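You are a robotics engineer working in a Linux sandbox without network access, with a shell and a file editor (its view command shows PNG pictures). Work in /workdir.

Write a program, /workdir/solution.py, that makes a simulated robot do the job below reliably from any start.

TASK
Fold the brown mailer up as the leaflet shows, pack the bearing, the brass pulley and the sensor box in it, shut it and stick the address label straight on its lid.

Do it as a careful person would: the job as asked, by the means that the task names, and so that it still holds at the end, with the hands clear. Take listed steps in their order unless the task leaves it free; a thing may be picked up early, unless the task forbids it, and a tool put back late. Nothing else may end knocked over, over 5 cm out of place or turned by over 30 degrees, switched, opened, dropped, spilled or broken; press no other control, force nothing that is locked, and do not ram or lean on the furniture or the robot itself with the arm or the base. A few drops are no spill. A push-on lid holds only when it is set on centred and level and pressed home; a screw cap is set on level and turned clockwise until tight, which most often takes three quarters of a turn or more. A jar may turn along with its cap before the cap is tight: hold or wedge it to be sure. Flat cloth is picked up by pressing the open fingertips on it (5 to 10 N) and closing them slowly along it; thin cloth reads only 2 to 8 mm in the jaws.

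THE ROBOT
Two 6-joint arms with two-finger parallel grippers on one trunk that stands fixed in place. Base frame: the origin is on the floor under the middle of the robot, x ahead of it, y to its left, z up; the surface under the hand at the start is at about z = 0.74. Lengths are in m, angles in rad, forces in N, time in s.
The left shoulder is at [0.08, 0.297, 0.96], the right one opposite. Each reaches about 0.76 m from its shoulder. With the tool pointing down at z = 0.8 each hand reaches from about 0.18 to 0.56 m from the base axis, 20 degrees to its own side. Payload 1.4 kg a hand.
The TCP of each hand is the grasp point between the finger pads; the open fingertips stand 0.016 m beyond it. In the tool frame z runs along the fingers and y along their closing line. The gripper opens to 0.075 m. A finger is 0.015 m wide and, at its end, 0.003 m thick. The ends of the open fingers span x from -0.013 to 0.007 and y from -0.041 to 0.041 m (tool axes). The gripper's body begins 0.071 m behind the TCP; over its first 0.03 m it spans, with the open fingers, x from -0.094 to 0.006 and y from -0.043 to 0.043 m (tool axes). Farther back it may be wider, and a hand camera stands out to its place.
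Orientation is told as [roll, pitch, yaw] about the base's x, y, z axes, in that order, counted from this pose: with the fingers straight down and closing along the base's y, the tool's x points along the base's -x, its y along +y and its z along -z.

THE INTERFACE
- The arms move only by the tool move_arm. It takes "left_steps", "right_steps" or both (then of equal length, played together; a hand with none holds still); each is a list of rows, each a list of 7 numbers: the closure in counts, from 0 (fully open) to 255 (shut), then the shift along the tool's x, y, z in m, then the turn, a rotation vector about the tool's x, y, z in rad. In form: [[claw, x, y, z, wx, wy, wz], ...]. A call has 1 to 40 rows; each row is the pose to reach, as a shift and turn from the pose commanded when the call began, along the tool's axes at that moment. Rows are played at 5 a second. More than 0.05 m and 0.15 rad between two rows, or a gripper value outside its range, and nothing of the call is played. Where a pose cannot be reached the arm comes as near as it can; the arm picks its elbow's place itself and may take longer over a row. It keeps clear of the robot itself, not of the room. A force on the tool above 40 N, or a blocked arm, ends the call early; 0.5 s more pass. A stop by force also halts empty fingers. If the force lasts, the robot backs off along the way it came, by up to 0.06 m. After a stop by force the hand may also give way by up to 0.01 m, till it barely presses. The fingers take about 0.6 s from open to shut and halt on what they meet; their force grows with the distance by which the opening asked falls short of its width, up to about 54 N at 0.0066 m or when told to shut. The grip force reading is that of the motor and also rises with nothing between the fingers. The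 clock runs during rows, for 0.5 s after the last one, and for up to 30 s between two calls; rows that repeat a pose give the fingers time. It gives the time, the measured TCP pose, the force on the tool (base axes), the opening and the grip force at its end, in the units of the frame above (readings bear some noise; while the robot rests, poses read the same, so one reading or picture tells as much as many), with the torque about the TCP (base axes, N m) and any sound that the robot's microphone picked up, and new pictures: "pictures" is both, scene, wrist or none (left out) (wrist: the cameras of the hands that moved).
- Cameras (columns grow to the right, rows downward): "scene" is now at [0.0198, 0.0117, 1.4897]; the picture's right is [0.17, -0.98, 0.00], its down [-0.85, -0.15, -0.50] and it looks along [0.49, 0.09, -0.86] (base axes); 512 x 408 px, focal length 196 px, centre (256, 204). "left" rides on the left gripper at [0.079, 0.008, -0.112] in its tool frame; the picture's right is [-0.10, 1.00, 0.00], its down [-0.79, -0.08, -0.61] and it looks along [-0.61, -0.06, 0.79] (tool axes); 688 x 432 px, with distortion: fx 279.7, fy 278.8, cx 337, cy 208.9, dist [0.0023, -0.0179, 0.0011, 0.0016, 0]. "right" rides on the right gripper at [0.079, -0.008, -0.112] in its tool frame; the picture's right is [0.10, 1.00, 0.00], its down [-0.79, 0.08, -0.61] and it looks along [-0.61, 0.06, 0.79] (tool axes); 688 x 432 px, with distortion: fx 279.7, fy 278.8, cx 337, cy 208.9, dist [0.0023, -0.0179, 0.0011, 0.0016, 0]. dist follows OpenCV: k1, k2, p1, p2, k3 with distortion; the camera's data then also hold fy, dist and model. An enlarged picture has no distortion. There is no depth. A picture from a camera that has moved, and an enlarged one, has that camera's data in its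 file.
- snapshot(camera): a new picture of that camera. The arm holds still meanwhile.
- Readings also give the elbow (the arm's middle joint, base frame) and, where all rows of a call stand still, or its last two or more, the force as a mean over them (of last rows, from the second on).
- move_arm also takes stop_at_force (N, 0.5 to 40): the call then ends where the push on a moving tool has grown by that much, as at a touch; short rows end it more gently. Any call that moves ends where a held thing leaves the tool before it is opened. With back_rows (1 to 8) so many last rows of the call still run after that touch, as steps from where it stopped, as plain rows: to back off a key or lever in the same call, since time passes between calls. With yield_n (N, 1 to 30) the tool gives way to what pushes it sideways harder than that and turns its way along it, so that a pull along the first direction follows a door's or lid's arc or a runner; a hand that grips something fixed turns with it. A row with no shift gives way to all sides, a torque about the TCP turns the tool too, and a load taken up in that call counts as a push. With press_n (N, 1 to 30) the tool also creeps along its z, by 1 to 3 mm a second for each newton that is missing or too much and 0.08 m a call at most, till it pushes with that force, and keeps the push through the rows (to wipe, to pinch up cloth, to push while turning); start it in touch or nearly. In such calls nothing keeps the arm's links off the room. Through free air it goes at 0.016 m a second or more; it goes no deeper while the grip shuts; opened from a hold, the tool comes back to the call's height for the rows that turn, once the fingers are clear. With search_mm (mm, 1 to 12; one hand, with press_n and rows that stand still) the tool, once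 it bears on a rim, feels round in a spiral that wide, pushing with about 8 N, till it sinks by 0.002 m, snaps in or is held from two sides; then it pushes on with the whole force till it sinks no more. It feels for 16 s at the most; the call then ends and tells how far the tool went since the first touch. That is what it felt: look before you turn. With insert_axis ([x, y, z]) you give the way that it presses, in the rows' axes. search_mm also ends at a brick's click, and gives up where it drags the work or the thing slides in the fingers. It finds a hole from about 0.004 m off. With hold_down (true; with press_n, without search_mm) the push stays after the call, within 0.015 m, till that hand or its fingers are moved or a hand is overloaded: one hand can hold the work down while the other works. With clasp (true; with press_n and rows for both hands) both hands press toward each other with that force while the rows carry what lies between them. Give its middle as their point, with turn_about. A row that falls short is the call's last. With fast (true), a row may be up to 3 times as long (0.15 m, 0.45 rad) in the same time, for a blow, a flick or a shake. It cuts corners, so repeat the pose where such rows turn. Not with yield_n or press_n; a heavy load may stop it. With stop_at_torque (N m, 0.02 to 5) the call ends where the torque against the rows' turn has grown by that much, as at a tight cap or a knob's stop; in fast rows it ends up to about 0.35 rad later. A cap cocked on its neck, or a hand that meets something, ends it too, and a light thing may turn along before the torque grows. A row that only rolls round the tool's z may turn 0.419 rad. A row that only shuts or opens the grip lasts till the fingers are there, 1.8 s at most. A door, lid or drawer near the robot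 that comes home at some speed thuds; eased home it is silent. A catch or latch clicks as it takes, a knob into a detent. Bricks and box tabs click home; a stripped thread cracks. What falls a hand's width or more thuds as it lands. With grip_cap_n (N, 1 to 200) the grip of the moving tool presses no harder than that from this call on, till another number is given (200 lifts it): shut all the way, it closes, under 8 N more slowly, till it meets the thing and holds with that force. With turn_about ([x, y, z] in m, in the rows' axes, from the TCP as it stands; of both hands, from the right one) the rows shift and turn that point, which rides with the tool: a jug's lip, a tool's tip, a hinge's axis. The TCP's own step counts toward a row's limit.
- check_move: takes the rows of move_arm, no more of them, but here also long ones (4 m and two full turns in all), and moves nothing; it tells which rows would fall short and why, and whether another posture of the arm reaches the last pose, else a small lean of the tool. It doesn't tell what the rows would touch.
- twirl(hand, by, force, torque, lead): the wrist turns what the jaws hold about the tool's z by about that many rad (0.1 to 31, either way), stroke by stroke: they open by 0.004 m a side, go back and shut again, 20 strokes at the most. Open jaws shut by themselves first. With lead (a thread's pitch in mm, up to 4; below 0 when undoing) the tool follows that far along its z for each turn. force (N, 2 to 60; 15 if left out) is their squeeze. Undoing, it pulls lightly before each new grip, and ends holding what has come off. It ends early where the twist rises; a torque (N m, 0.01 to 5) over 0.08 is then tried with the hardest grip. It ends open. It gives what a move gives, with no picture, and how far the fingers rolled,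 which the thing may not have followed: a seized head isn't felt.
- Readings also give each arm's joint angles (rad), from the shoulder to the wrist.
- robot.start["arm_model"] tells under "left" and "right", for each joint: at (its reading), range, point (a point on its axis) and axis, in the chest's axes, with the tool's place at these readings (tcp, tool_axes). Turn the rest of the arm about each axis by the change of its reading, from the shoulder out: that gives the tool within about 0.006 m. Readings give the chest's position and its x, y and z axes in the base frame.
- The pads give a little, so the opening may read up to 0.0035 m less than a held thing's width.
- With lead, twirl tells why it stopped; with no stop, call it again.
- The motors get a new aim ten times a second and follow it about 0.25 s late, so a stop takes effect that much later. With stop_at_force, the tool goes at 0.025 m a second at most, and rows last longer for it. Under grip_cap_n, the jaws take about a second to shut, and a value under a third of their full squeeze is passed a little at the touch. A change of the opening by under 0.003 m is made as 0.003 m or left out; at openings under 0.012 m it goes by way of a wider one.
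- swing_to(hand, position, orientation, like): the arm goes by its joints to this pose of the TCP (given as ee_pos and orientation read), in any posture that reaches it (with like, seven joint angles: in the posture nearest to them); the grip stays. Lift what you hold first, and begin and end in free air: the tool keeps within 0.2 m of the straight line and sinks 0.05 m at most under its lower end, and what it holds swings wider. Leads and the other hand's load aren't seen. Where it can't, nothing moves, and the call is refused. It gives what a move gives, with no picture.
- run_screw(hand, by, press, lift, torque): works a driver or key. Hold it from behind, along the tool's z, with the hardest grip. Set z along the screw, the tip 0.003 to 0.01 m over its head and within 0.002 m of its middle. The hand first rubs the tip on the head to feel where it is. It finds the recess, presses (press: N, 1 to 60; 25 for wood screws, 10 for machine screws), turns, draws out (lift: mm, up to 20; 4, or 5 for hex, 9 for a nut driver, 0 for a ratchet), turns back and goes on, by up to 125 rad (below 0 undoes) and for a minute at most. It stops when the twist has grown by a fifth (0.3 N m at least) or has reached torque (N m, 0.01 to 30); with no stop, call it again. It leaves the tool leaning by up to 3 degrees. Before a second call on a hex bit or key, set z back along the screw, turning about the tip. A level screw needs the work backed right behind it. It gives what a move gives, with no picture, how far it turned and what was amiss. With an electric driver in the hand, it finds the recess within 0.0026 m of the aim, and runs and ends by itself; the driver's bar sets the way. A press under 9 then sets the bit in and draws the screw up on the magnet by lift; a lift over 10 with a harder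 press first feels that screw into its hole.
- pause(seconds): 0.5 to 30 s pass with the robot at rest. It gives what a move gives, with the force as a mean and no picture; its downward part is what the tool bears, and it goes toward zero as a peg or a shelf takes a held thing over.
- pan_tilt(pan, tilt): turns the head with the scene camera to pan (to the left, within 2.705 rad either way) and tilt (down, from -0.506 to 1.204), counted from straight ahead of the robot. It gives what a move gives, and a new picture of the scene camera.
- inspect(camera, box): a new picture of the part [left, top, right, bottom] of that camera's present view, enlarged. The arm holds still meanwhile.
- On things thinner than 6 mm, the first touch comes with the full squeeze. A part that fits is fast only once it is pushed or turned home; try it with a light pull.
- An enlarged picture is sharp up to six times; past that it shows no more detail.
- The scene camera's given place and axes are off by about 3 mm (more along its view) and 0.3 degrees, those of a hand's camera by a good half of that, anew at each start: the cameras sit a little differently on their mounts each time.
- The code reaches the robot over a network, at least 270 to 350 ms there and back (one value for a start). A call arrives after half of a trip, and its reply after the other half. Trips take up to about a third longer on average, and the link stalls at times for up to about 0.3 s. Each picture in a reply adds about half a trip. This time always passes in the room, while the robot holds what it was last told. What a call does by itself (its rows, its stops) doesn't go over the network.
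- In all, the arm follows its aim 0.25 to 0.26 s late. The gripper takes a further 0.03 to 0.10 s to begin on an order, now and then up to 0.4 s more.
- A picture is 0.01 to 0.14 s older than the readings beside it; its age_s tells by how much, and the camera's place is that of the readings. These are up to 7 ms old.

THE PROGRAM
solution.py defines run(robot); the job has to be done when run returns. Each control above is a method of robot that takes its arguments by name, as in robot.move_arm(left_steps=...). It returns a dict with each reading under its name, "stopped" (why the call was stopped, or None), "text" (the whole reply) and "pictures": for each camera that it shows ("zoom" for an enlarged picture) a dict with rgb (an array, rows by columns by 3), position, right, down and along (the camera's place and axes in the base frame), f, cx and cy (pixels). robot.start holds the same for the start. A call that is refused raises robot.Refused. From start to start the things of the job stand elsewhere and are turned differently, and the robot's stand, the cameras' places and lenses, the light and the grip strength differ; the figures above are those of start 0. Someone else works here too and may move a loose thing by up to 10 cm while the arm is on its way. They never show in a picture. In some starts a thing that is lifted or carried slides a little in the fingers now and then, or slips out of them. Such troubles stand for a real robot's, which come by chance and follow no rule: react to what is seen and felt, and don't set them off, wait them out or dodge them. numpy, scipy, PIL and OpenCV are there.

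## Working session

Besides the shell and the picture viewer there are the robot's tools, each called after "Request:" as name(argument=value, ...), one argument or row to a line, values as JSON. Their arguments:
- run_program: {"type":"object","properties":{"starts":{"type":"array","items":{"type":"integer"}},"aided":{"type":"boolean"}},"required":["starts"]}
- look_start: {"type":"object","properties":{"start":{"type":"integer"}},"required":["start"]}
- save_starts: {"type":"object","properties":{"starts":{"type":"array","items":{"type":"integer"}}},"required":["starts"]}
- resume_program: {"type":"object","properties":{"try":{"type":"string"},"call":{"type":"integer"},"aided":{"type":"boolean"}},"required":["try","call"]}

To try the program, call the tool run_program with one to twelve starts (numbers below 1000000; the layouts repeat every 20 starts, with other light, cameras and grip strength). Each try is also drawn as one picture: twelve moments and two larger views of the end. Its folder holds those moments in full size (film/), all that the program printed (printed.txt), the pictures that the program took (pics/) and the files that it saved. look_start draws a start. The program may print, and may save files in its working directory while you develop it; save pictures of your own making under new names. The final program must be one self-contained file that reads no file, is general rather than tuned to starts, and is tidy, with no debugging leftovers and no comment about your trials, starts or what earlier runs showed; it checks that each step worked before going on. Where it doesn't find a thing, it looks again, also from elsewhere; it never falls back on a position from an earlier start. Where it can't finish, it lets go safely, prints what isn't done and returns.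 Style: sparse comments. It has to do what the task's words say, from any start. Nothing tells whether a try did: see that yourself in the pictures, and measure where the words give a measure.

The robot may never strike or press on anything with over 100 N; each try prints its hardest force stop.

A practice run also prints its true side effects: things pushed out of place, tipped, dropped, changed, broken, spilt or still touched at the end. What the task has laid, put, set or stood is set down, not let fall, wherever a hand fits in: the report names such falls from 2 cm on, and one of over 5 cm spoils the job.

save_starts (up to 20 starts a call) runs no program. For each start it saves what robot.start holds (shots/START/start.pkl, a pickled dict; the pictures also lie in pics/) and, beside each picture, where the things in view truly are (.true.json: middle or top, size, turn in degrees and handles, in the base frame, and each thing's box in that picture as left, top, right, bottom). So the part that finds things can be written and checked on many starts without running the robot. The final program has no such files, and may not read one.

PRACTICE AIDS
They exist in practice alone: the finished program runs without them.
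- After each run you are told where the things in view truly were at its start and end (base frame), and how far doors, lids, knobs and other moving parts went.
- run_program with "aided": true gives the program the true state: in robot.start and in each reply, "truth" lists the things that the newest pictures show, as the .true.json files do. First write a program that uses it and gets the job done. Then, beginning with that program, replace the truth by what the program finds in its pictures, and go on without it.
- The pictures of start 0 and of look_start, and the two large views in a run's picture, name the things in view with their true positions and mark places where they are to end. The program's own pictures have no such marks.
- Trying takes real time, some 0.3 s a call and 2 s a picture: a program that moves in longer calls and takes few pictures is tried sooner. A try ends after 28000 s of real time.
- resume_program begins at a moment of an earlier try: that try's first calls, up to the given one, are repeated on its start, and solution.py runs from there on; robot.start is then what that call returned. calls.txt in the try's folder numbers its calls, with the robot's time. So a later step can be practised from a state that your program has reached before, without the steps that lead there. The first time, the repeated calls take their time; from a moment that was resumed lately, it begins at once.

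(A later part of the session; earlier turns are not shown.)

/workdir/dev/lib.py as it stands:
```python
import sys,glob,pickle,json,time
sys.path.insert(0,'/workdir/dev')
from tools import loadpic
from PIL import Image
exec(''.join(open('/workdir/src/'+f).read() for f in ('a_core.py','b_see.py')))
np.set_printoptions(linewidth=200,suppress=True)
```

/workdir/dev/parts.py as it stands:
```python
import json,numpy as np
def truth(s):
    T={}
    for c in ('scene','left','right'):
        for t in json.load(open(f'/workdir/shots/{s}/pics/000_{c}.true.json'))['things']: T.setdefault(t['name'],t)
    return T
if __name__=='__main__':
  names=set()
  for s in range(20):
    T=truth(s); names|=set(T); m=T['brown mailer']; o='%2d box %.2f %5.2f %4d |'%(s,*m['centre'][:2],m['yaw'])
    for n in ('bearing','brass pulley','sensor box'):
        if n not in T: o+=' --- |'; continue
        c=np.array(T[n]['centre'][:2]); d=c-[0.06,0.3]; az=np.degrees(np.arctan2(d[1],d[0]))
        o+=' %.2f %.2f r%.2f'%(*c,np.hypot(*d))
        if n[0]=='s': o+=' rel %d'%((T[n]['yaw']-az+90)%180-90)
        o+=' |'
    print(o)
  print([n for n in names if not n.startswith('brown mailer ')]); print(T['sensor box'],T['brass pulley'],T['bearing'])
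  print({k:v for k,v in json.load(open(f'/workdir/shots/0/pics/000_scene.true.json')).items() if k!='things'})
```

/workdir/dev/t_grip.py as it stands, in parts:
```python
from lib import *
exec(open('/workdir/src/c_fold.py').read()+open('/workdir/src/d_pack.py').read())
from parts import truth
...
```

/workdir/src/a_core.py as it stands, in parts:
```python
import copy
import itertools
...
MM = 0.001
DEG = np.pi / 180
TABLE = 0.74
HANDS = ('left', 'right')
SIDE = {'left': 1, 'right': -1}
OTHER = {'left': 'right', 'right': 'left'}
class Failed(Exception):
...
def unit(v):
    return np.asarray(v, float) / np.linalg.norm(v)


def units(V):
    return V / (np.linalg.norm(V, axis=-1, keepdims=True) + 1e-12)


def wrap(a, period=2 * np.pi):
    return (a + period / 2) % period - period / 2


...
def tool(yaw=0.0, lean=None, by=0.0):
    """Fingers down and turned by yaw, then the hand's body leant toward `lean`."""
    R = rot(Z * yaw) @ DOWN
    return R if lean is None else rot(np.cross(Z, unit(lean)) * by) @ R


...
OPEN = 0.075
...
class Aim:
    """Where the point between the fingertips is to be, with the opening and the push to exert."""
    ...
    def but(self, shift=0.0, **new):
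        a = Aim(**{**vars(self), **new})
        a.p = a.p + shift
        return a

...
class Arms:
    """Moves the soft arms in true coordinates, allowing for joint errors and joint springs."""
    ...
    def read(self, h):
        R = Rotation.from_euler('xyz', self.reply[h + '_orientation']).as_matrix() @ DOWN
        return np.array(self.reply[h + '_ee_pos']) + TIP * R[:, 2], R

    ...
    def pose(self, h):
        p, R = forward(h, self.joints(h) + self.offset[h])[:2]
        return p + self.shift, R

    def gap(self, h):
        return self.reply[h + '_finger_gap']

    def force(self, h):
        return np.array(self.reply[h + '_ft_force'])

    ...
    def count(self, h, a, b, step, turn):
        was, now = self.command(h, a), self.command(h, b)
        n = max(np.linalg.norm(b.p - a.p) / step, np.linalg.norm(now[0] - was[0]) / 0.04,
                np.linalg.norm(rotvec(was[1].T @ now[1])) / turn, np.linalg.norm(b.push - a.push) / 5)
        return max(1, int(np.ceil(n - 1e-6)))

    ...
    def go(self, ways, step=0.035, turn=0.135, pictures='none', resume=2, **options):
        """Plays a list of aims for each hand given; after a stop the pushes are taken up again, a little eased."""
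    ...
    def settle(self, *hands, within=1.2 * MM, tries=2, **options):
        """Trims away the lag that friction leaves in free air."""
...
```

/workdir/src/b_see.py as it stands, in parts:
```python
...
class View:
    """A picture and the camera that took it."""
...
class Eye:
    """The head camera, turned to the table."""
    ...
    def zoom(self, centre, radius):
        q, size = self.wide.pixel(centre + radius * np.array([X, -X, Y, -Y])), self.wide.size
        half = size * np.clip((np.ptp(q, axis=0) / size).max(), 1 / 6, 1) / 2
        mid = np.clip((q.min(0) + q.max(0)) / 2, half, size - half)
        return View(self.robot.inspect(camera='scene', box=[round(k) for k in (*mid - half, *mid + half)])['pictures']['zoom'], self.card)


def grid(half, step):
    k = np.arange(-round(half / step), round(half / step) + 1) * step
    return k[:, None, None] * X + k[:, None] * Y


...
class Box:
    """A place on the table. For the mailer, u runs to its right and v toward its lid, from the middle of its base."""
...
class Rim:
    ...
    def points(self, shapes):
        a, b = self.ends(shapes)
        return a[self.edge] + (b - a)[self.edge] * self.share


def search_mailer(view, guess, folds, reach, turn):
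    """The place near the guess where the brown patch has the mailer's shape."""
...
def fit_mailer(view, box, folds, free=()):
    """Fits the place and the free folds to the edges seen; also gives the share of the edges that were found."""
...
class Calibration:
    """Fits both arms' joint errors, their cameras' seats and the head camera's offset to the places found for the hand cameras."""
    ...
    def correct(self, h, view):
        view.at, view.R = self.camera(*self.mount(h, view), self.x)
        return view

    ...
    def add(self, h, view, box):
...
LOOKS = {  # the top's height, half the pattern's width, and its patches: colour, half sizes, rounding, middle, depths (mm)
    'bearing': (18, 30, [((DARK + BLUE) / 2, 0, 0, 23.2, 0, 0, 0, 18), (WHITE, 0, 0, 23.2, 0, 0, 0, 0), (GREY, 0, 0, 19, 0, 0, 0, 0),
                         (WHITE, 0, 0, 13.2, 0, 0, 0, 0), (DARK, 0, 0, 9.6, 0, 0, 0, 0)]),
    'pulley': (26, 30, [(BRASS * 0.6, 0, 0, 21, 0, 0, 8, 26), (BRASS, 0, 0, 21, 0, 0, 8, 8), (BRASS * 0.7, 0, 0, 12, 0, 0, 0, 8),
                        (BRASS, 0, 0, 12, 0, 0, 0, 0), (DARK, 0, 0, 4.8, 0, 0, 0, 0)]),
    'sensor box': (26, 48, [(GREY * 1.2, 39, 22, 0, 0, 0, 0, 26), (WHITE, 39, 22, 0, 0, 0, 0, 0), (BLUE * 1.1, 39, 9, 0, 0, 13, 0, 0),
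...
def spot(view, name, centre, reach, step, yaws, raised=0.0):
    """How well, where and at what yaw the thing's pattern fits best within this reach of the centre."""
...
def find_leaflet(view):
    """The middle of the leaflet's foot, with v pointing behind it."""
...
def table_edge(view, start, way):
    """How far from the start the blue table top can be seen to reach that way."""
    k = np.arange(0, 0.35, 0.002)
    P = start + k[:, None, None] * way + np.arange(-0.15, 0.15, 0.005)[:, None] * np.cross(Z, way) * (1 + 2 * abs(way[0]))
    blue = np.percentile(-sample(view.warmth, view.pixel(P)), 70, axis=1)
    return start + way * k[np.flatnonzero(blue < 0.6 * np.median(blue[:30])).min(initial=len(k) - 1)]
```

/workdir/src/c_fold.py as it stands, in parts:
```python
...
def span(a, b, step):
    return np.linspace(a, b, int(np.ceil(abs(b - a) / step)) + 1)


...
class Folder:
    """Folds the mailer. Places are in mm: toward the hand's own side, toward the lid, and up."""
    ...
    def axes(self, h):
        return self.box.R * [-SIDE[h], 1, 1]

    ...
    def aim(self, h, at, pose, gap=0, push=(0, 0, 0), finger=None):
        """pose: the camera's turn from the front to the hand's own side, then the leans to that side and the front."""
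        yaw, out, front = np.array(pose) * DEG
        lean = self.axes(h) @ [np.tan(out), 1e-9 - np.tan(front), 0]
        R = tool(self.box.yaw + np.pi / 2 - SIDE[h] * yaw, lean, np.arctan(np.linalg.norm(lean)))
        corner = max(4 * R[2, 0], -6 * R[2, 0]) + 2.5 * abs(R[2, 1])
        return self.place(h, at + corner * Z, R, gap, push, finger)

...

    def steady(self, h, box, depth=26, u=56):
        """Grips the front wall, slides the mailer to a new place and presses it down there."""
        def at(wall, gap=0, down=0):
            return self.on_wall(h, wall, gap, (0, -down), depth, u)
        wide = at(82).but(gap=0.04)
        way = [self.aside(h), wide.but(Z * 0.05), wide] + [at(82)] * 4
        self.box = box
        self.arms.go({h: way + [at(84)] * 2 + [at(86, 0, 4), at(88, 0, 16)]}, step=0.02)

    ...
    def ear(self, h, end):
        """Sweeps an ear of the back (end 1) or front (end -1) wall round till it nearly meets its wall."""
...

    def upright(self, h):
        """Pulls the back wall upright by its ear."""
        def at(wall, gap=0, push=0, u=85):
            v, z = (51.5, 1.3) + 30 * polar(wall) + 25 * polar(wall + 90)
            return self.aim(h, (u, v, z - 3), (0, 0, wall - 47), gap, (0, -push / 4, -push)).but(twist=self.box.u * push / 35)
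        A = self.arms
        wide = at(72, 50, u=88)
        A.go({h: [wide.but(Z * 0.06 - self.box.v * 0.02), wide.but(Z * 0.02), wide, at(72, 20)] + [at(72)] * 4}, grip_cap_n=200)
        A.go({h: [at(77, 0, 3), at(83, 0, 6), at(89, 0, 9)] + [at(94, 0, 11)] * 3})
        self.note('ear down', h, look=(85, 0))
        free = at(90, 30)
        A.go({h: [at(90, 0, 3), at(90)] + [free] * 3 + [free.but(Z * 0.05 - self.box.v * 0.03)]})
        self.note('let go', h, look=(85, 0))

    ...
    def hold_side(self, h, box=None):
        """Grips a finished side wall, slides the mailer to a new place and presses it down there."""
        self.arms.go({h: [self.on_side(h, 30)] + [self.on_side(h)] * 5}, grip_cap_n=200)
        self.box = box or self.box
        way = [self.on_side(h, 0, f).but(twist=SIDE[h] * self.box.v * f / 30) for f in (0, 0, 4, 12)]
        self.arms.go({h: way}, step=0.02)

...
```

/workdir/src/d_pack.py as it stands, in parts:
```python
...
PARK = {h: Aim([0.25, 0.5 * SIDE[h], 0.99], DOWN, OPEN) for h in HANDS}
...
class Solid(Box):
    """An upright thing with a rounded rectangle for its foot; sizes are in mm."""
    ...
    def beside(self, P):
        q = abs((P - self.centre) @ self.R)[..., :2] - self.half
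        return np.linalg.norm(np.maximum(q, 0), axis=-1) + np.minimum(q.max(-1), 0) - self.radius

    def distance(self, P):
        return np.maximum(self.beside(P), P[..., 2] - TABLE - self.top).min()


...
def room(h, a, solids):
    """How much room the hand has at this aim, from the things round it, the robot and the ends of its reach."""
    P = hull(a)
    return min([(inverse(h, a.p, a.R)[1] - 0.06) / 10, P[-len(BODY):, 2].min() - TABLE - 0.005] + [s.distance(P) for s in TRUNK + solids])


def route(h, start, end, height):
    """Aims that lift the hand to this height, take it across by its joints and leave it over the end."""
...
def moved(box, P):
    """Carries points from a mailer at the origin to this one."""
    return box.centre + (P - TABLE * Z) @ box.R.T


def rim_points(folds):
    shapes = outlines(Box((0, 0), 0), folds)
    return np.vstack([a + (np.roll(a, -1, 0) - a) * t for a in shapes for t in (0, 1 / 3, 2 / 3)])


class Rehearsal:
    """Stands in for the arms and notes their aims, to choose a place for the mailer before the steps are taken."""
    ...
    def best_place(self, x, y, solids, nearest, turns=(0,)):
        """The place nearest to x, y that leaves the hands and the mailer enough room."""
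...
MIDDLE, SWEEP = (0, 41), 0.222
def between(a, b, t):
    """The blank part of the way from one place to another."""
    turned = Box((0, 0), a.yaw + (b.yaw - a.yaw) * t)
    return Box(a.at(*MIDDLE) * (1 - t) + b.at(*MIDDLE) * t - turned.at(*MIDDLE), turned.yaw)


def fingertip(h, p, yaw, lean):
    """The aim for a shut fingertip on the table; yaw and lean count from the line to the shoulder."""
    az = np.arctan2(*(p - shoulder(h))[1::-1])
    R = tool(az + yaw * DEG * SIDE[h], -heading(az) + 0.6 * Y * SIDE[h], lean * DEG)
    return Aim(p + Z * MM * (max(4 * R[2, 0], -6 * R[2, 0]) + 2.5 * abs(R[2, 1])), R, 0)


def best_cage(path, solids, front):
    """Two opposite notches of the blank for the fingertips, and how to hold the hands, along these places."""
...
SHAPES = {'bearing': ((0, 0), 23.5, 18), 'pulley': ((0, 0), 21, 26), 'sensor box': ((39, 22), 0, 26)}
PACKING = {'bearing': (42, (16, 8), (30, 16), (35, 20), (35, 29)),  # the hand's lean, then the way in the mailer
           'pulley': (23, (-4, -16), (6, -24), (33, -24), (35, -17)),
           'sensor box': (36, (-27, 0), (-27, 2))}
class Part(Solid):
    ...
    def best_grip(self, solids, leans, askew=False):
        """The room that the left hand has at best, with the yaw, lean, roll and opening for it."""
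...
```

```bash
cd /workdir && cat > src/e_job.py <<'E'


# ---------------------------------------------------------------- the job

STANDING = {'front': 76, 'back': 86}
FORMED = {'front': 90, 'back': 89, 'front ear': 90, 'back ear': 90, 'outer': 90, 'top': 90, 'inner': 90}
SURE = {'bearing': 0.7, 'pulley': 0.62, 'sensor box': 0.68, 'label': 0.75}


class Job(Folder):
    def __init__(self, robot):
        super().__init__(Arms(robot), None)
        self.robot, self.cal = robot, Calibration(self.arms)
        self.folds, self.things = {}, {}

    def travel(self, ends, height=0.11, **options):
        self.arms.go({h: route(h, self.arms.aim[h], a, height) + [a] for h, a in ends.items()}, 0.047, 0.143, **options)

    def solids(self, *but):
        label = self.things['label']
        return [self.leaflet, Solid(label.at(0, 31), label.yaw, (60, 70), 0, 76)] + [
            self.things[name] for name in SHAPES if name in self.things and name not in but]

    # ---- looking

    def look(self, *free):
        """Finds the mailer again; gives the share of its outline that was seen."""
        view = self.eye.zoom(self.box.at(0, 30, 20), 0.24)
        box, folds, seen = fit_mailer(view, search_mailer(view, self.box, self.folds, 0.11, 30), self.folds, free)
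        self.note_look(box, folds, seen, free)
        if seen > 0.25:
            self.box, self.folds = box, folds
        return seen

    def seek(self, view, name, centre, reach, raised=0.0):
        turning = name in ('sensor box', 'label')
        place = spot(view, name, centre, reach, 0.002, np.arange(0, 360, 10 if turning else 360) * DEG, raised)[1]
        score, place = spot(view, name, place.centre, 0.008, 0.0007, place.yaw + (np.arange(-7, 8) * DEG if turning else np.zeros(1)), raised)
        return score, Part(name, place.centre, place.yaw) if name in SHAPES else place

    def find(self, *names):
        """Searches the table for these things."""
        best = dict.fromkeys(names, (0, None))
        for x, y, radius in ((0.45, 0.24, 0.29), (0.45, -0.26, 0.29), (0.33, 0.25, 0.2), (0.6, 0.25, 0.2), (0.45, 0, 0.2)):
            missing = [name for name in names if best[name][0] < SURE[name] + 0.06]
            if missing:
                view = self.eye.zoom(np.array([x, y, TABLE]), radius)
            for name in missing:
                best[name] = max(best[name], self.seek(view, name, np.array([x, y]), radius), key=lambda b: b[0])
        for name, (score, place) in best.items():
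            self.note_thing(name, score, place)
            if score < SURE[name]:
                raise Failed(f'the {name} cannot be found')
            self.things[name] = place

    def survey(self):
        self.travel(PARK, 0.2)
        self.eye = Eye(self.robot)
        wide = self.eye.wide
        self.box = search_mailer(wide, Box((0.42, 0), 0), {}, 0.3, 180)
        if self.look() < 0.4:
            raise Failed('the flat mailer cannot be found')
        foot = find_leaflet(wide)
        self.leaflet = Solid(foot.at(0, 40), foot.yaw, (195, 40), 0, 300)
        self.front = table_edge(wide, np.array([0.42, 0, TABLE]), -X)[0]
        self.left = table_edge(wide, np.array([0.42, 0.3, TABLE]), Y)[1]
        self.find(*LOOKS)

    def calibrate(self, poses):
        """Shows the flat blank to both hand cameras."""
        A = self.arms
        x, y = np.clip(self.box.at(0, 50)[:2], (0.33, -0.1), (0.41, 0.1))
        for dx, dy, z, yaw, lean in poses:
            aims = {h: Aim([x + dx, y + dy * s, TABLE + z], tool(-yaw * DEG * s, Y * s, lean * DEG), OPEN) for h, s in SIDE.items()}
            A.go({h: [a] for h, a in aims.items()}, 0.045, pictures='wrist')
            for h in HANDS:
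                self.cal.add(h, View(A.reply['pictures'][h]), self.box)
                A.aim[h] = Aim(*A.pose(h), OPEN)

    def measure_arms(self):
        self.calibrate([(0, 0.10, 0.13, 20, 9), (0, 0.13, 0.12, 70, 0), (-0.03, 0.11, 0.15, 45, 9)])
        if min(map(self.cal.count, HANDS)) < 2:
            self.travel(PARK)
            self.look()
            self.calibrate([(0.02, 0.10, 0.15, 30, 0), (-0.03, 0.14, 0.13, 60, 9), (-0.04, 0.09, 0.12, 5, 9)])
        if min(map(self.cal.count, HANDS)) < 2:
            raise Failed('the hand cameras do not see the flat mailer')

    # ---- making room

    def choose_places(self):
        """Where the mailer is to lie for each run of steps, and what that leaves of the table."""
        F, fixed = Folder, self.solids(*SHAPES)
        sides = {h: [(F.front_ear, h), (F.back_ear, h), (F.upright, h), (F.side_top, h), (F.side_wall, h), (F.side_down, h)] for h in HANDS}
        runs = {'walls': (Rehearsal({}, (F.front_wall, 'right'), (F.front_over, 'right'), (F.back_wall, 'right')), 0.355, 0.03, 0.09),
                'right': (Rehearsal(STANDING, (F.steady, 'left'), *sides['right']), 0.405, 0.03, 0.1),
                'left': (Rehearsal(STANDING, (F.hold_side, 'right'), *sides['left']), 0.405, -0.01, 0.1)}
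        self.places = {name: run.best_place(x, y, fixed, self.front + edge, (0, -8, 8, 14) if name == 'walls' else (0,))
                       for name, (run, x, y, edge) in runs.items()}
        self.places['lid'] = Box((0.41, 0.015), -90 * DEG)
        goal = self.places['walls'].at(*MIDDLE)
        self.pivot = max((goal + d for d in grid(0.08, 0.01).reshape(-1, 3) if (goal + d)[0] > self.front + 0.1),
                         key=lambda p: min(SWEEP + 0.01, *(s.beside(p) for s in fixed)) - np.linalg.norm(p - goal) / 10)
        path = self.blank_path(wrap(self.places['walls'].yaw - self.box.yaw), True)
        self.busy = np.vstack([runs[name][0].points(self.places[name]) for name in runs]
                              + [moved(box, rim_points({})) for box in path])

    def packing_room(self, name, parts):
        """The room for taking this part as packing needs it, with those that are packed later still there."""
        box, part, order = self.places['lid'], parts[name], list(PACKING)
        solids = [parts[other] for other in order[order.index(name) + 1:] if other in parts] + self.solids(*SHAPES)
        space = part.best_grip(solids + [Solid(box.at(0, 15), box.yaw, (140, 75), 0, 260)], PACKING[name][:1])[0]
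        return min(space, part.centre[1] - box.centre[1] - 0.2, part.distance(self.busy) - 0.015)

    def parking_spot(self, name, grip, stay):
        """A part's place out of the way, and the grip's yaw there."""
        others, options = self.solids(name), []
        for x, y in itertools.product(np.arange(max(0.3, self.front + 0.05), 0.57, 0.02), np.arange(0.3, min(self.left - 0.055, 0.47), 0.02)):
            part = Part(name, (x, y))
            free = min(min(s.beside(part.centre) for s in others) - 0.06, part.distance(self.busy) - 0.015)
            options.append((min(free, 0.025) - abs(x - {'bearing': 0.38, 'pulley': 0.44, 'sensor box': 0.5}[name]) / 15 - y / 25, x, y))
        best = (-np.inf, None, None)
        for _, x, y in sorted(options, reverse=True)[:25]:
            yaws = np.array([0, 20, -20, 45, -45, 90, -90, 180, 160, 200]) * DEG
            space, yaw = max((min(0.012, room('left', Part(name, (x, y)).grip(yaw, *grip[1:]), others)) - k / 1e4, yaw) for k, yaw in enumerate(yaws))
            parts = {**stay, name: Part(name, (x, y), yaw)}
            best = max(best, (min([space] + [self.packing_room(n, parts) for n in parts]), parts[name], yaw), key=lambda b: b[0])
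            if best[0] > 0.009:
                break
        return best[1:]

    def fetch(self, name, leans, askew=False):
        """Takes the part with the left hand and lifts it; gives the grip."""
        A, h = self.arms, 'left'
        for _ in range(6):
            part = self.things[name]
            space, (yaw, *grip) = part.best_grip(self.solids(name) + self.standing(), leans, askew)
            self.travel({h: part.grip(yaw, *grip, 0.055)}, 0.055)
            A.settle(h, within=0.003, tries=1)
            score, seen = self.seek(self.cal.correct(h, View(self.robot.snapshot(camera=h)['pictures'][h])), name, part.centre, 0.03)
            self.note_thing(name, score, seen, 'space %.0f grip %s' % (space * 1000, np.round([yaw / DEG, *grip], 2)))
            turned = 0 if part.round else wrap(seen.yaw - part.yaw, np.pi)
            if score > SURE[name] - 0.1 and np.linalg.norm(seen.centre - part.centre) < 0.018 and abs(turned) < 0.2:
                a = seen.grip(yaw + turned, *grip)
                A.go({h: [a.but(Z * 0.032)]})
                A.settle(h, tries=1)
                A.go({h: [a]}, step=0.012)
                A.settle(h, tries=1)
                A.go({h: [a.but(gap=0)] * 7}, grip_cap_n=25)
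                A.go({h: [a.but(Z * 0.05, gap=0)]}, step=0.012)
                A.settle(h, within=0.003)
                self.note('lifted', h)
                if self.holds(part):
                    return (yaw, *grip)
                A.go({h: [a.but(Z * 0.004, gap=0)] + [a.but(Z * 0.004)] * 3 + [a.but(Z * 0.06)]}, step=0.015)
            self.travel({h: PARK[h]})
            self.find(name)
        raise Failed(f'the {name} cannot be picked up')

    def holds(self, part):
        return -0.008 < self.arms.gap('left') - part.width < 0.004

    def standing(self):
        return [Solid(self.box.centre, self.box.yaw, (90, 55), 0, 57), Solid(self.box.at(0, 53), self.box.yaw, (122, 4), 0, 255)] if self.folds else []

    def park(self, name, stay):
        """Sets a part aside where packing can take it."""
        A, h = self.arms, 'left'
        grip = self.fetch(name, (15, 0, 28, 42, 52, -12, -25), True)
        part, yaw = self.parking_spot(name, grip, stay)

        def at(z, gap=0):
            return part.grip(yaw, *grip[1:3], gap, z * MM)

        self.travel({h: at(40)}, 0.05)
        A.settle(h, within=0.003, tries=1)
        held, wide = self.holds(part), min(OPEN, part.width + 0.02)
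        self.note('parked %s %s' % (np.round(part.centre[:2], 2), held), h)
        A.go({h: [at(z) for z in (25, 14, 8, 4, 0, -3, -6, -6)] + [at(-3, wide)] * 4 + [at(20, wide), at(55, wide)]})
        self.things[name] = part

    def clear_table(self):
        for _ in range(4):
            parts = {name: self.things[name] for name in PACKING}
            stay = {name: part for name, part in parts.items() if self.packing_room(name, parts) > 0.004}
            if len(stay) == len(parts):
                return
            while len(stay) < len(parts):
                name = max((n for n in parts if n not in stay), key=lambda n: min(0.008, parts[n].best_grip(self.solids(n), (15, 42, -25))[0]) + parts[n].centre[1] / 100)
                self.park(name, stay)
                stay[name] = self.things[name]
            self.travel(PARK)
            self.find(*PACKING)
            if all(np.linalg.norm(self.things[name].centre - stay[name].centre) < 0.015 for name in stay):
                return

    def blank_path(self, turn, last):
        """Places of the blank as it is turned by this much, and taken to where it is folded if that is the last turn."""
        goal = self.places['walls']
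        stops = [self.box]
        if abs(turn) > 20 * DEG or not last:
            stops += [Box(self.pivot - Box((0, 0), yaw).at(*MIDDLE), yaw) for yaw in self.box.yaw + turn * np.array([0.1, 0.9 if last else 1])]
        stops += [Box(goal.centre, self.box.yaw + turn)] * last
        path = [self.box]
        for a, b in zip(stops, stops[1:]):
            far = np.linalg.norm(b.at(*MIDDLE) - a.at(*MIDDLE)) + 0.16 * abs(b.yaw - a.yaw)
            path += [between(a, b, t) for t in span(0, 1, 0.06 / (far + 1e-6))[1:]]
        return path

    def slide_blank(self):
        """Cages the blank between two fingertips and slides it toward its place."""
        A, turn, options = self.arms, wrap(self.places['walls'].yaw - self.box.yaw), []
        for part in [turn] + [np.sign(turn) * a * DEG for a in (95, 70, 45, 20, 0) if a * DEG < abs(turn) - 0.2]:
            path = self.blank_path(part, part == turn)
            options.append((*best_cage(path, self.solids(), self.front), path))
            if options[-1][0] > 0.008:
                break
        score, cage, path = max(options, key=lambda o: o[0])
        if cage is None:
            raise Failed('the flat mailer cannot be slid into place')
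        self.note('cage %.0f turn %.0f of %.0f %s' % (score * 1000, (path[-1].yaw - path[0].yaw) / DEG, turn / DEG, [(c[0][0][:2], c[1]) for c in cage.values()]))

        def tip(h, box, out=0.0, push=(0, 0, 0)):
            (at, outward), pose = cage[h]
            return fingertip(h, box.at(*at + out * outward), *pose).but(push=push)

        def squeeze(h, box):
            return 1.5 * unit(tip(OTHER[h], box).p - tip(h, box).p) - 3 * Z

        above = {h: tip(h, path[0], 20) for h in HANDS}
        self.travel({h: a.but(Z * 0.025) for h, a in above.items()})
        A.settle(*HANDS, within=0.002)
        A.go({h: [a.but(Z * z * MM) for z in (15, 10, 6, 3, 0, -3)] + [a.but(push=-Z * f) for f in (2, 3.5, 3.5)] for h, a in above.items()})
        self.note('landed', *HANDS)
        A.go({h: [tip(h, path[0], out, squeeze(h, path[0]) - 1.5 * path[0].R @ cage[h][0][1]) for out in (17, 10, 4, 0, 0)] for h in HANDS})
        self.note('seated', *HANDS)
        ways = {h: [tip(h, b, 0, squeeze(h, b) + 1.8 * units(tip(h, b).p - tip(h, a).p)) for a, b in zip(path, path[1:])] for h in HANDS}
        A.go({h: way + way[-1:] for h, way in ways.items()}, step=0.018)
        self.note('slid', *HANDS)
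        lag = {h: (A.aim[h].p - A.pose(h)[0]) * (1, 1, 0) for h in HANDS}
        A.go({h: [A.aim[h].but(0.8 * lag[h])] * 2 for h in HANDS})
        self.note('trimmed', *HANDS)
        ends = {h: A.aim[h].but(p=A.pose(h)[0] + 0.008 * path[-1].R @ cage[h][0][1], push=0 * Z) for h in HANDS}
        A.go({h: [a.but(push=-2 * Z), a, a.but(Z * 0.01), a.but(Z * 0.04)] for h, a in ends.items()})
        self.box = path[-1]

    def place_blank(self):
        goal = self.places['walls']
        for attempt in range(7):
            self.travel(PARK)
            if self.look() < 0.4:
                self.box = search_mailer(self.eye.zoom(goal.centre, 0.5), goal, {}, 0.25, 180)
                self.look()
            if (abs(self.box.centre - goal.centre) < np.array([0.01, 0.02, 1]) + attempt * 0.002).all() and abs(wrap(self.box.yaw - goal.yaw)) < (4 + attempt / 2) * DEG:
                return
            self.slide_blank()
        raise Failed('the flat mailer cannot be slid into place')

    def refine_arms(self):
        self.calibrate([(-0.02, 0.10, 0.07, 5, 9), (-0.04, 0.13, 0.05, 50, 22), (0.02, 0.14, 0.06, 80, 8)])
E
python3 - <<'E'
s=open('/workdir/src/c_fold.py').read()
s=s.replace("def steady(self, h, box, depth=26, u=56):","def steady(self, h, box=None, depth=26, u=56):").replace("        self.box = box\n        self.arms.go({h: way + [at(84)]","        self.box = box or self.box\n        self.arms.go({h: way + [at(84)]")
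s=s.replace("    def upright(self, h):","    def front_ear(self, h):\n        self.ear(h, -1)\n\n    def back_ear(self, h):\n        self.ear(h, 1)\n\n    def upright(self, h):")
open('/workdir/src/c_fold.py','w').write(s)
E
cat > src/x_dbg.py <<'E'


import sys, time, pickle, glob, os, traceback
sys.stdout = open('log.txt', 'w', buffering=1)
np.set_printoptions(linewidth=200, suppress=True)
T0 = time.time()
DBG = {'truth': {}}
TNAME = {'bearing': 'bearing', 'pulley': 'brass pulley', 'sensor box': 'sensor box', 'label': 'address label'}


def angles(r):
    ab = lambda n: ''.join(w[0] for w in n.replace('brown mailer ', '').split()) if n != 'brown mailer lid' else 'lid'
    o = ' '.join('%s=%s' % (ab(t['name']), round(t['now'], 1) if 0.25 < abs(t['now']) < 5 else round(t['now'])) for t in sorted(r.get('truth', []), key=lambda t: t['name']) if 'now' in t and abs(t['now']) > 1.9)
    return o


def truepose(r):
    T = {t['name'].replace('brown mailer ', ''): t for t in r.get('truth', [])}
    if 'brown mailer' in T:
        m = T['brown mailer']; a0 = m['yaw'] * DEG
        d = [wrap(np.arctan2(t['axis'][1], t['axis'][0]) - a0, np.pi / 2) for t in r['truth'] if 'axis' in t and abs(t['axis'][2]) < 0.05]
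        d = [x for x in d if abs(x) < 0.03]
        return Box(m['centre'], a0 + (np.mean(d) if d else 0))
    a, b = T.get('left outer wall'), T.get('right outer wall')
    if a and b and abs(a['now'] - b['now']) < 5:
        d = np.subtract(b['centre'], a['centre']); return Box(np.add(a['centre'], b['centre']) / 2, np.arctan2(d[1], d[0]))


class Counted:
    def __init__(self, robot):
        self.r, self.n, self.last, self.seen = robot, 0, robot.start, robot.start
        self.start, self.Refused = robot.start, robot.Refused

    def __getattr__(self, name):
        def call(**k):
            self.n += 1
            self.last = getattr(self.r, name)(**k)
            if self.last.get('pictures'): self.seen = self.last
            return self.last
        return call


def I(v): return ' '.join('%d' % round(x) for x in v)


def note(F, tag, *hands, look=None):
    A = F.arms
    if not isinstance(A, Arms): return
    o = '%3d [%.0f] %s:' % (A.robot.n, A.reply['time_s'], tag)
    for h in hands:
        p, R = A.pose(h); a = A.aim[h]; M = F.axes(h)
        o += ' %s(%s) e(%s) g%.0f F(%s)' % (h[0], I(M.T @ (p - F.box.centre) * 1000), I(M.T @ (p - a.p) * 1000), A.gap(h) * 1000, I(M.T @ A.force(h)))
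    if 'click' in A.reply['text']: o += ' CLICK'
    if look is not None and PEEK and any(k in tag for k in PEEK):
        F.eye.zoom(F.box.centre + F.axes(hands[0]) @ [look[0] * 0.5, look[1] * 0.5, 30] * MM, 0.13); o += ' ' + angles(A.robot.last)
    print(o)


def note_look(F, box, folds, seen, free):
    t = truepose(F.robot.seen)
    e = '' if t is None else 'err(%s %.1f)' % (I((box.centre - t.centre)[:2] * 1000), wrap(box.yaw - t.yaw) / DEG)
    print('%3d look (%s %.0f) seen %.2f %s %s | %s' % (F.robot.n, I(box.centre[:2] * 1000), box.yaw / DEG, seen, e, ' '.join('%s=%.0f' % (k, folds[k]) for k in free), angles(F.robot.seen)))


def note_thing(F, name, score, place, more=''):
    for t in F.robot.seen.get('truth', []): DBG['truth'][t['name']] = t
    t = DBG['truth'].get(TNAME[name])
    e = '' if t is None or place is None else 'err(%s%s) tilt %s' % (I((place.centre - t['centre'])[:2] * 1000), ' %.0f' % (wrap(place.yaw - t['yaw'] * DEG) / DEG) if name in ('label', 'sensor box') else '', t['tilt'])
    print('%3d %s %.2f (%s) %s %s' % (F.robot.n, name, score, I(place.centre[:2] * 1000), e, more))


Folder.note, Job.note_look, Job.note_thing = note, note_look, note_thing
PEEK = ()


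class Pk(pickle.Pickler):
    def persistent_id(self, o):
        if isinstance(o, Counted): return 'ROBOT'
        return o.__name__ if isinstance(o, type) and o.__module__ == Pk.__module__ else None

    def reducer_override(self, o):
        if type(o).__module__ == Pk.__module__ and not isinstance(o, (type, Counted)) and hasattr(o, '__dict__') and not callable(o):
            d = dict(vars(o))
            if isinstance(o, Arms): d['reply'] = None
            if isinstance(o, View): d = {k: v for k, v in d.items() if k not in ('rgb', 'warmth', 'brown')}
            return type(o).__new__, (type(o),), d
        return NotImplemented


class Upk(pickle.Unpickler):
    def persistent_load(self, name):
        return DBG['robot'] if name == 'ROBOT' else globals()[name]


def staged(robot, stages, last=None):
    robot = DBG['robot'] = Counted(robot)
    key = lambda r: np.r_[r['time_s'] / 200, r['left_ee_pos'], r['right_ee_pos']]
    names = [n for n, _ in stages]; k0 = 0
    try:
        if robot.start['time_s'] > 0:
            files = sorted(glob.glob('/workdir/runs/*_%s/state_*.pkl' % os.getcwd().split('_')[-1]), reverse=True)[:120]
            d, st = min(((np.linalg.norm(s[0] - key(robot.start)), s) for s in (Upk(open(f, 'rb')).load() for f in files)), key=lambda x: round(x[0], 4))
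            print('resumed', st[1], 'mismatch %.4f' % d)
            _, done, robot.n, F = st
            F.arms.reply = robot.start
            k0 = names.index(done) + 1
        else:
            F = Job(robot)
        for name, fn in stages[k0:names.index(last) + 1 if last else None]:
            fn(F)
            if robot.last is not F.arms.reply: F.arms.reply = robot.pause(seconds=0.5)
            print('== %s: call %d sim %d real %d' % (name, robot.n, F.arms.reply['time_s'], time.time() - T0))
            with open('state_%s.pkl' % name, 'wb') as f: Pk(f).dump((key(F.arms.reply), name, robot.n, F))
    except Failed as e:
        print('FAILED', e)
    except Exception:
        print(traceback.format_exc()[-900:])
    robot.pan_tilt(pan=2.5, tilt=-0.5)


def calnote(F):
    x = F.cal.x
    print('cal', [F.cal.count(h) for h in HANDS], np.round(x[:6] / DEG, 1), np.round(x[12:18] / DEG, 1), np.round(x[24:] * 1000, 1))


def placenote(F):
    print('places', {k: I([*b.centre[:2] * 1000, b.yaw / DEG]) for k, b in F.places.items()}, 'pivot', I(F.pivot[:2] * 1000), 'leaflet', I([*F.leaflet.at(0, -40)[:2] * 1000, F.leaflet.yaw / DEG]), 'edges', I([F.front * 1000, F.left * 1000]))


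STAGES = [('survey', Job.survey), ('cal', lambda F: (F.measure_arms(), calnote(F))), ('plan', lambda F: (F.choose_places(), placenote(F))),
          ('clear', Job.clear_table), ('blank', Job.place_blank), ('cal2', lambda F: (F.refine_arms(), calnote(F)))]
E
cat > mk <<'E'
#!/bin/bash
cd /workdir; (cat src/a_core.py src/b_see.py src/c_fold.py src/d_pack.py src/e_job.py src/x_dbg.py; echo; echo "$2"; echo "def run(robot): staged(robot, STAGES, '$1')") > solution.py; python3 -m py_compile solution.py; python3 -m pyflakes solution.py 2>/dev/null | head
E
cat > dev/t_plan.py <<'E'
from lib import *
exec(''.join(open('/workdir/src/'+f).read() for f in ('c_fold.py','d_pack.py','e_job.py')))
from parts import truth
NAME={'bearing':'bearing','pulley':'brass pulley','sensor box':'sensor box'}
LEAF={0:(.70,.12,-90),1:(.664,.06,-96),2:(.724,-.07,-86),3:(.72,.1,-90),4:(.64,.13,-90),5:(.732,-.132,-90),6:(.572,-.096,-90),7:(.648,.0,-90),8:(.756,.044,-92),9:(.58,-.096,-82),10:(.68,.04,-90),11:(.624,.05,-82),12:(.704,-.112,-84),13:(.672,-.116,-80),14:(.78,0,-90),15:(.66,-.1,-90),16:(.70,.1,-90),17:(.732,0,-86),18:(.73,-.03,-90),19:(.724,.05,-102)}
FR={5:.294,8:.298,14:.296,17:.25,18:.25,19:.25}
Folder.note=lambda *a,**k:None
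I=lambda v:' '.join('%d'%round(x) for x in v)
def job(s):
    T=truth(s); J=Job.__new__(Job); J.folds={}; m=T['brown mailer']; J.box=Box(m['centre'],m['yaw']*DEG)
    J.things={n:Part(n,T[k]['centre'],T[k]['yaw']*DEG) for n,k in NAME.items()}; t=T['address label']; J.things['label']=Box(t['centre'],t['yaw']*DEG)
    f=Box(LEAF[s][:2],LEAF[s][2]*DEG); J.leaflet=Solid(f.at(0,40),f.yaw,(195,40),0,300); J.front=FR.get(s,0.2 if s in(0,1,2,3,10,12,13,15,16) else 0.187); J.left=0.51 if s in(5,6,9,12,17) else 0.56
    return J
if __name__=='__main__':
  for s in map(int,sys.argv[1:]):
    J=job(s); t0=time.time(); J.choose_places(); t1=time.time()
    print(s,{k:I([*b.centre[:2]*1000,b.yaw/DEG]) for k,b in J.places.items() if k!='lid'},I(J.pivot[:2]*1000),'t %.1f'%(t1-t0))
    parts={n:J.things[n] for n in PACKING}; stay={n:p for n,p in parts.items() if J.packing_room(n,parts)>0.004}; o='   stay '+''.join(n[0] for n in stay)
    while len(stay)<3:
        name = max((n for n in parts if n not in stay), key=lambda n: min(0.008, parts[n].best_grip(J.solids(n), (15, 42, -25))[0]) + parts[n].centre[1] / 100)
        sp,g=parts[name].best_grip(J.solids(name),(15,0,28,42,52,-12,-25),True); p,yaw=J.parking_spot(name,g,stay); stay[name]=J.things[name]=p
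        o+=' | %s sp %d g(%s)->(%s)'%(name[0],sp*1000,I([g[0]/DEG,g[1],g[2],g[3]*1000]),I([*p.centre[:2]*1000,yaw/DEG]))
    print(o,'rooms',I([1000*J.packing_room(n,stay) for n in PACKING]),'t %.1f'%(time.time()-t1)); t1=time.time(); o='   '
    for _ in range(4):
        turn=wrap(J.places['walls'].yaw-J.box.yaw); options=[]
        for part in [turn] + [np.sign(turn) * a * DEG for a in (95, 70, 45, 20, 0) if a * DEG < abs(turn) - 0.2]:
            path=J.blank_path(part,part==turn); options.append((*best_cage(path,J.solids(),J.front),path,part==turn))
            if options[-1][0]>0.008: break
        sc,cage,path,last=max(options,key=lambda o:o[0])
        cl=[min(x.distance(moved(b,rim_points({}))) for x in J.solids()) for b in path]
        o+=' [%.0f: turn %.0f/%.0f clear %d/%d %s]'%(sc*1000,(path[-1].yaw-path[0].yaw)/DEG,turn/DEG,cl[0]*1000,min(cl[1:])*1000,cage and ';'.join(I([*c[0][0][:2],*c[1]]) for c in cage.values())); J.box=path[-1]
        if last: break
    print(o,'t %.1f'%(time.time()-t1))
E
cd dev; (python3 t_plan.py 0 1 2 3 4 5 6 7 8 9 > /tmp/a.txt 2>&1 &  python3 t_plan.py 10 11 12 13 14 15 16 17 18 19 > /tmp/b.txt 2>&1; wait); cat /tmp/a.txt /tmp/b.txt
```

```text
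0 {'walls': '355 50 -90', 'right': '405 70 -90', 'left': '405 -10 -90'} 396 50 t 6.2
   stay bp | s sp 15 g(55 28 0 75)->(440 360 0) rooms 23 34 26 t 2.5
    [27: turn 0/0 clear 40/55 -98 109 0 10;98 109 40 10] t 2.1
1 {'walls': '355 30 -90', 'right': '405 30 -90', 'left': '405 -10 -90'} 396 30 t 6.7
   stay p | b sp 46 g(3 15 0 75)->(380 300 0) | s sp 14 g(329 15 0 75)->(500 400 0) rooms 23 18 45 t 4.4
    [27: turn 9/9 clear 26/38 -138 -58 0 10;98 109 0 10] t 2.0
2 {'walls': '355 30 -90', 'right': '405 30 -90', 'left': '405 -10 -90'} 396 30 t 6.6
   stay s | p sp 17 g(2 15 0 75)->(560 300 0) | b sp 15 g(351 28 0 75)->(340 360 0) rooms 14 39 19 t 5.0
Traceback (most recent call last):
  File "/workdir/dev/t_plan.py", line 27, in <module>
    path=J.blank_path(part,part==turn); options.append((*best_cage(path,J.solids(),J.front),path,part==turn))
  File "<string>", line 801, in blank_path
TypeError: can't multiply sequence by non-int of type 'numpy.bool'
10 {'walls': '355 70 -90', 'right': '405 30 -90', 'left': '405 -10 -90'} 396 70 t 6.1
   stay b | p sp 13 g(329 15 0 75)->(440 380 0) | s sp 66 g(-22 15 0 75)->(540 320 0) rooms 23 35 24 t 4.6
Traceback (most recent call last):
  File "/workdir/dev/t_plan.py", line 27, in <module>
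    path=J.blank_path(part,part==turn); options.append((*best_cage(path,J.solids(),J.front),path,part==turn))
  File "<string>", line 801, in blank_path
TypeError: can't multiply sequence by non-int of type 'numpy.bool'
```

```bash
cd /workdir; sed -i 's/self.box.yaw + turn)\] \* last/self.box.yaw + turn)] if last else []/' src/e_job.py; cd dev; (OMP_NUM_THREADS=1 python3 t_plan.py 2 3 4 5 6 7 8 9 > /tmp/a.txt 2>&1 &  OMP_NUM_THREADS=1 python3 t_plan.py 10 11 12 13 14 15 16 17 18 19 > /tmp/b.txt 2>&1; wait); cat /tmp/a.txt /tmp/b.txt
```

```text
2 {'walls': '355 30 -90', 'right': '405 30 -90', 'left': '405 -10 -90'} 396 30 t 7.7
   stay s | p sp 17 g(2 15 0 75)->(560 300 0) | b sp 15 g(351 28 0 75)->(340 360 0) rooms 14 39 19 t 6.6
    [23: turn 95/152 clear 56/74 -138 -58 0 34;-138 58 40 34] [27: turn 57/57 clear 76/59 -138 -58 0 10;98 109 0 10] t 8.5
3 {'walls': '355 50 -90', 'right': '395 50 -90', 'left': '405 -10 -90'} 396 50 t 6.4
   stay bs | p sp 63 g(4 15 0 75)->(420 360 0) rooms 23 32 43 t 3.2
    [27: turn 24/24 clear 72/75 -138 -58 0 10;98 109 0 10] t 2.5
4 {'walls': '355 70 -90', 'right': '405 90 -90', 'left': '405 30 -90'} 396 70 t 7.4
   stay ps | b sp 19 g(294 15 0 75)->(300 460 0) rooms 16 30 26 t 3.1
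    [27: turn 56/56 clear 22/26 -138 -58 0 10;98 109 0 10] t 4.6
5 {'walls': '385 30 -98', 'right': '405 30 -90', 'left': '405 -10 -90'} 426 24 t 6.7
   stay  | s sp 20 g(-81 15 0 75)->(504 340 0) | p sp 25 g(355 15 0 75)->(384 300 0) | b sp 15 g(1 42 0 75)->(384 420 0) rooms 23 23 43 t 8.3
    [27: turn -43/-43 clear 33/46 -138 58 0 10;138 -58 0 10] t 3.7
6 {'walls': '305 30 -82', 'right': '395 30 -90', 'left': '405 -10 -90'} 336 36 t 6.9
   stay  | s sp 16 g(86 15 0 75)->(500 320 0) | b sp 12 g(-41 -25 0 75)->(360 320 0) | p sp 14 g(357 15 0 75)->(440 440 0) rooms 19 46 41 t 7.0
    [27: turn -52/-52 clear 49/9 -98 109 0 10;138 -58 0 10] t 3.3
7 {'walls': '355 30 -90', 'right': '405 30 -90', 'left': '405 -10 -90'} 396 30 t 7.8
   stay ps | b sp 13 g(356 15 0 75)->(380 440 0) rooms 23 28 37 t 3.3
    [15: turn -95/-147 clear 126/33 138 58 40 34;138 -58 80 34] [27: turn -52/-52 clear 58/36 -98 109 0 10;138 -58 0 10] t 9.3
8 {'walls': '395 30 -98', 'right': '405 30 -90', 'left': '405 -10 -90'} 436 24 t 7.7
   stay p | b sp 41 g(-1 28 0 75)->(388 300 0) | s sp 15 g(51 42 14 75)->(488 380 0) rooms 23 30 45 t 4.7
    [27: turn -39/-39 clear 41/42 -98 109 0 10;138 -58 0 10] t 3.2
9 {'walls': '315 -30 -82', 'right': '405 30 -90', 'left': '405 -10 -90'} 336 -24 t 8.6
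   stay s | p sp 52 g(-7 15 0 75)->(440 300 0) | b sp 72 g(-7 15 0 75)->(380 400 0) rooms 23 28 7 t 24.4
    [27: turn -12/-12 clear 47/0 -98 109 40 10;98 109 0 10] t 3.5
10 {'walls': '355 70 -90', 'right': '405 30 -90', 'left': '405 -10 -90'} 396 70 t 7.1
   stay b | p sp 13 g(329 15 0 75)->(440 380 0) | s sp 66 g(-22 15 0 75)->(540 320 0) rooms 23 35 24 t 5.0
    [15: turn 95/146 clear 119/34 -138 -58 0 34;-138 58 80 34] [27: turn 51/51 clear 34/33 -138 -58 0 10;98 109 0 10] t 8.1
11 {'walls': '345 30 -90', 'right': '405 30 -90', 'left': '405 -10 -90'} 386 30 t 6.6
   stay p | s sp 37 g(-6 0 0 75)->(500 400 0) | b sp 17 g(10 42 0 75)->(360 300 0) rooms 18 18 45 t 4.7
    [27: turn -40/-40 clear 56/20 -98 109 0 10;138 -58 0 10] t 2.5
12 {'walls': '355 30 -90', 'right': '405 30 -90', 'left': '405 -10 -90'} 396 30 t 7.5
   stay b | s sp 42 g(17 15 0 75)->(500 320 0) | p sp 47 g(356 15 0 75)->(440 440 0) rooms 14 46 32 t 4.9
    [26: turn 70/162 clear 40/30 138 -58 -50 22;-79 206 -50 10] [27: turn 92/92 clear 82/26 -138 -58 80 10;98 109 0 10] t 16.2
13 {'walls': '345 50 -90', 'right': '405 90 -90', 'left': '405 30 -90'} 386 50 t 6.8
   stay bp | s sp 21 g(86 15 0 75)->(420 360 0) rooms 19 47 31 t 2.1
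    [11: turn -95/-161 clear 42/27 79 206 -50 10;-138 -58 0 10] [27: turn -66/-66 clear 60/27 -98 109 0 10;138 -58 0 10] t 8.5
14 {'walls': '395 50 -98', 'right': '405 30 -90', 'left': '405 -10 -90'} 436 44 t 6.6
   stay  | s sp 16 g(29 42 0 75)->(506 360 0) | b sp 28 g(356 15 0 75)->(366 340 0) | p sp 22 g(5 42 0 75)->(426 460 0) rooms 22 38 43 t 7.9
    [27: turn 2/2 clear 45/62 -98 109 0 10;138 -58 0 10] t 1.3
15 {'walls': '355 30 -90', 'right': '405 30 -90', 'left': '405 -10 -90'} 396 30 t 7.8
   stay ps | b sp 43 g(-5 28 0 75)->(320 300 0) rooms 12 6 45 t 12.5
    [27: turn -18/-18 clear 26/35 -138 -58 0 10;98 109 0 10] t 1.6
16 {'walls': '355 90 -90', 'right': '395 130 -90', 'left': '405 90 -90'} 396 100 t 8.8
   stay bp | s sp 30 g(-60 15 0 75)->(500 420 0) rooms 23 5 41 t 14.1
    [15: turn 95/110 clear 7/11 -138 -58 0 34;79 206 40 22] [27: turn 15/15 clear 39/24 -138 -58 0 10;98 109 0 10] t 10.2
17 {'walls': '355 30 -90', 'right': '405 30 -90', 'left': '405 -10 -90'} 396 30 t 8.5
   stay  | s sp 52 g(28 15 0 75)->(500 320 0) | b sp 85 g(-5 15 0 75)->(360 320 0) | p sp 8 g(-34 42 0 75)->(440 440 0) rooms 19 46 32 t 8.6
    [27: turn 26/26 clear 29/56 -138 -58 0 10;98 109 0 10] t 2.7
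18 {'walls': '355 30 -90', 'right': '405 30 -90', 'left': '405 -10 -90'} 396 30 t 8.0
   stay s | b sp 36 g(366 15 0 75)->(320 300 0) | p sp 21 g(4 15 0 75)->(440 400 0) rooms 12 32 5 t 20.7
    [27: turn 8/8 clear 9/37 -138 -58 0 10;138 58 0 10] t 3.1
19 {'walls': '355 30 -90', 'right': '405 30 -90', 'left': '405 -10 -90'} 396 30 t 8.4
   stay b | p sp 61 g(-4 15 0 75)->(440 340 0) | s sp 55 g(351 28 0 75)->(500 440 0) rooms 23 33 45 t 4.5
    [27: turn 9/9 clear 6/36 -138 -58 0 10;98 109 0 10] t 2.3
```

```bash
cd /workdir; sed -i 's/^import copy$/import copy/' src/a_core.py; cat > lg <<'E'
#!/usr/bin/env python3
import sys,glob,re
pat=sys.argv[2] if len(sys.argv)>2 else ''
for f in sorted(glob.glob('/workdir/runs/%s*/log.txt'%sys.argv[1])):
    print('##',f.split('/')[-2]); L=[re.sub(' +',' ',l) for l in open(f) if re.search(pat,l)]
    print(''.join(L[-int(sys.argv[3]):] if len(sys.argv)>3 else L),end='')
E
./mk cal2
```

```text
(no output)
```

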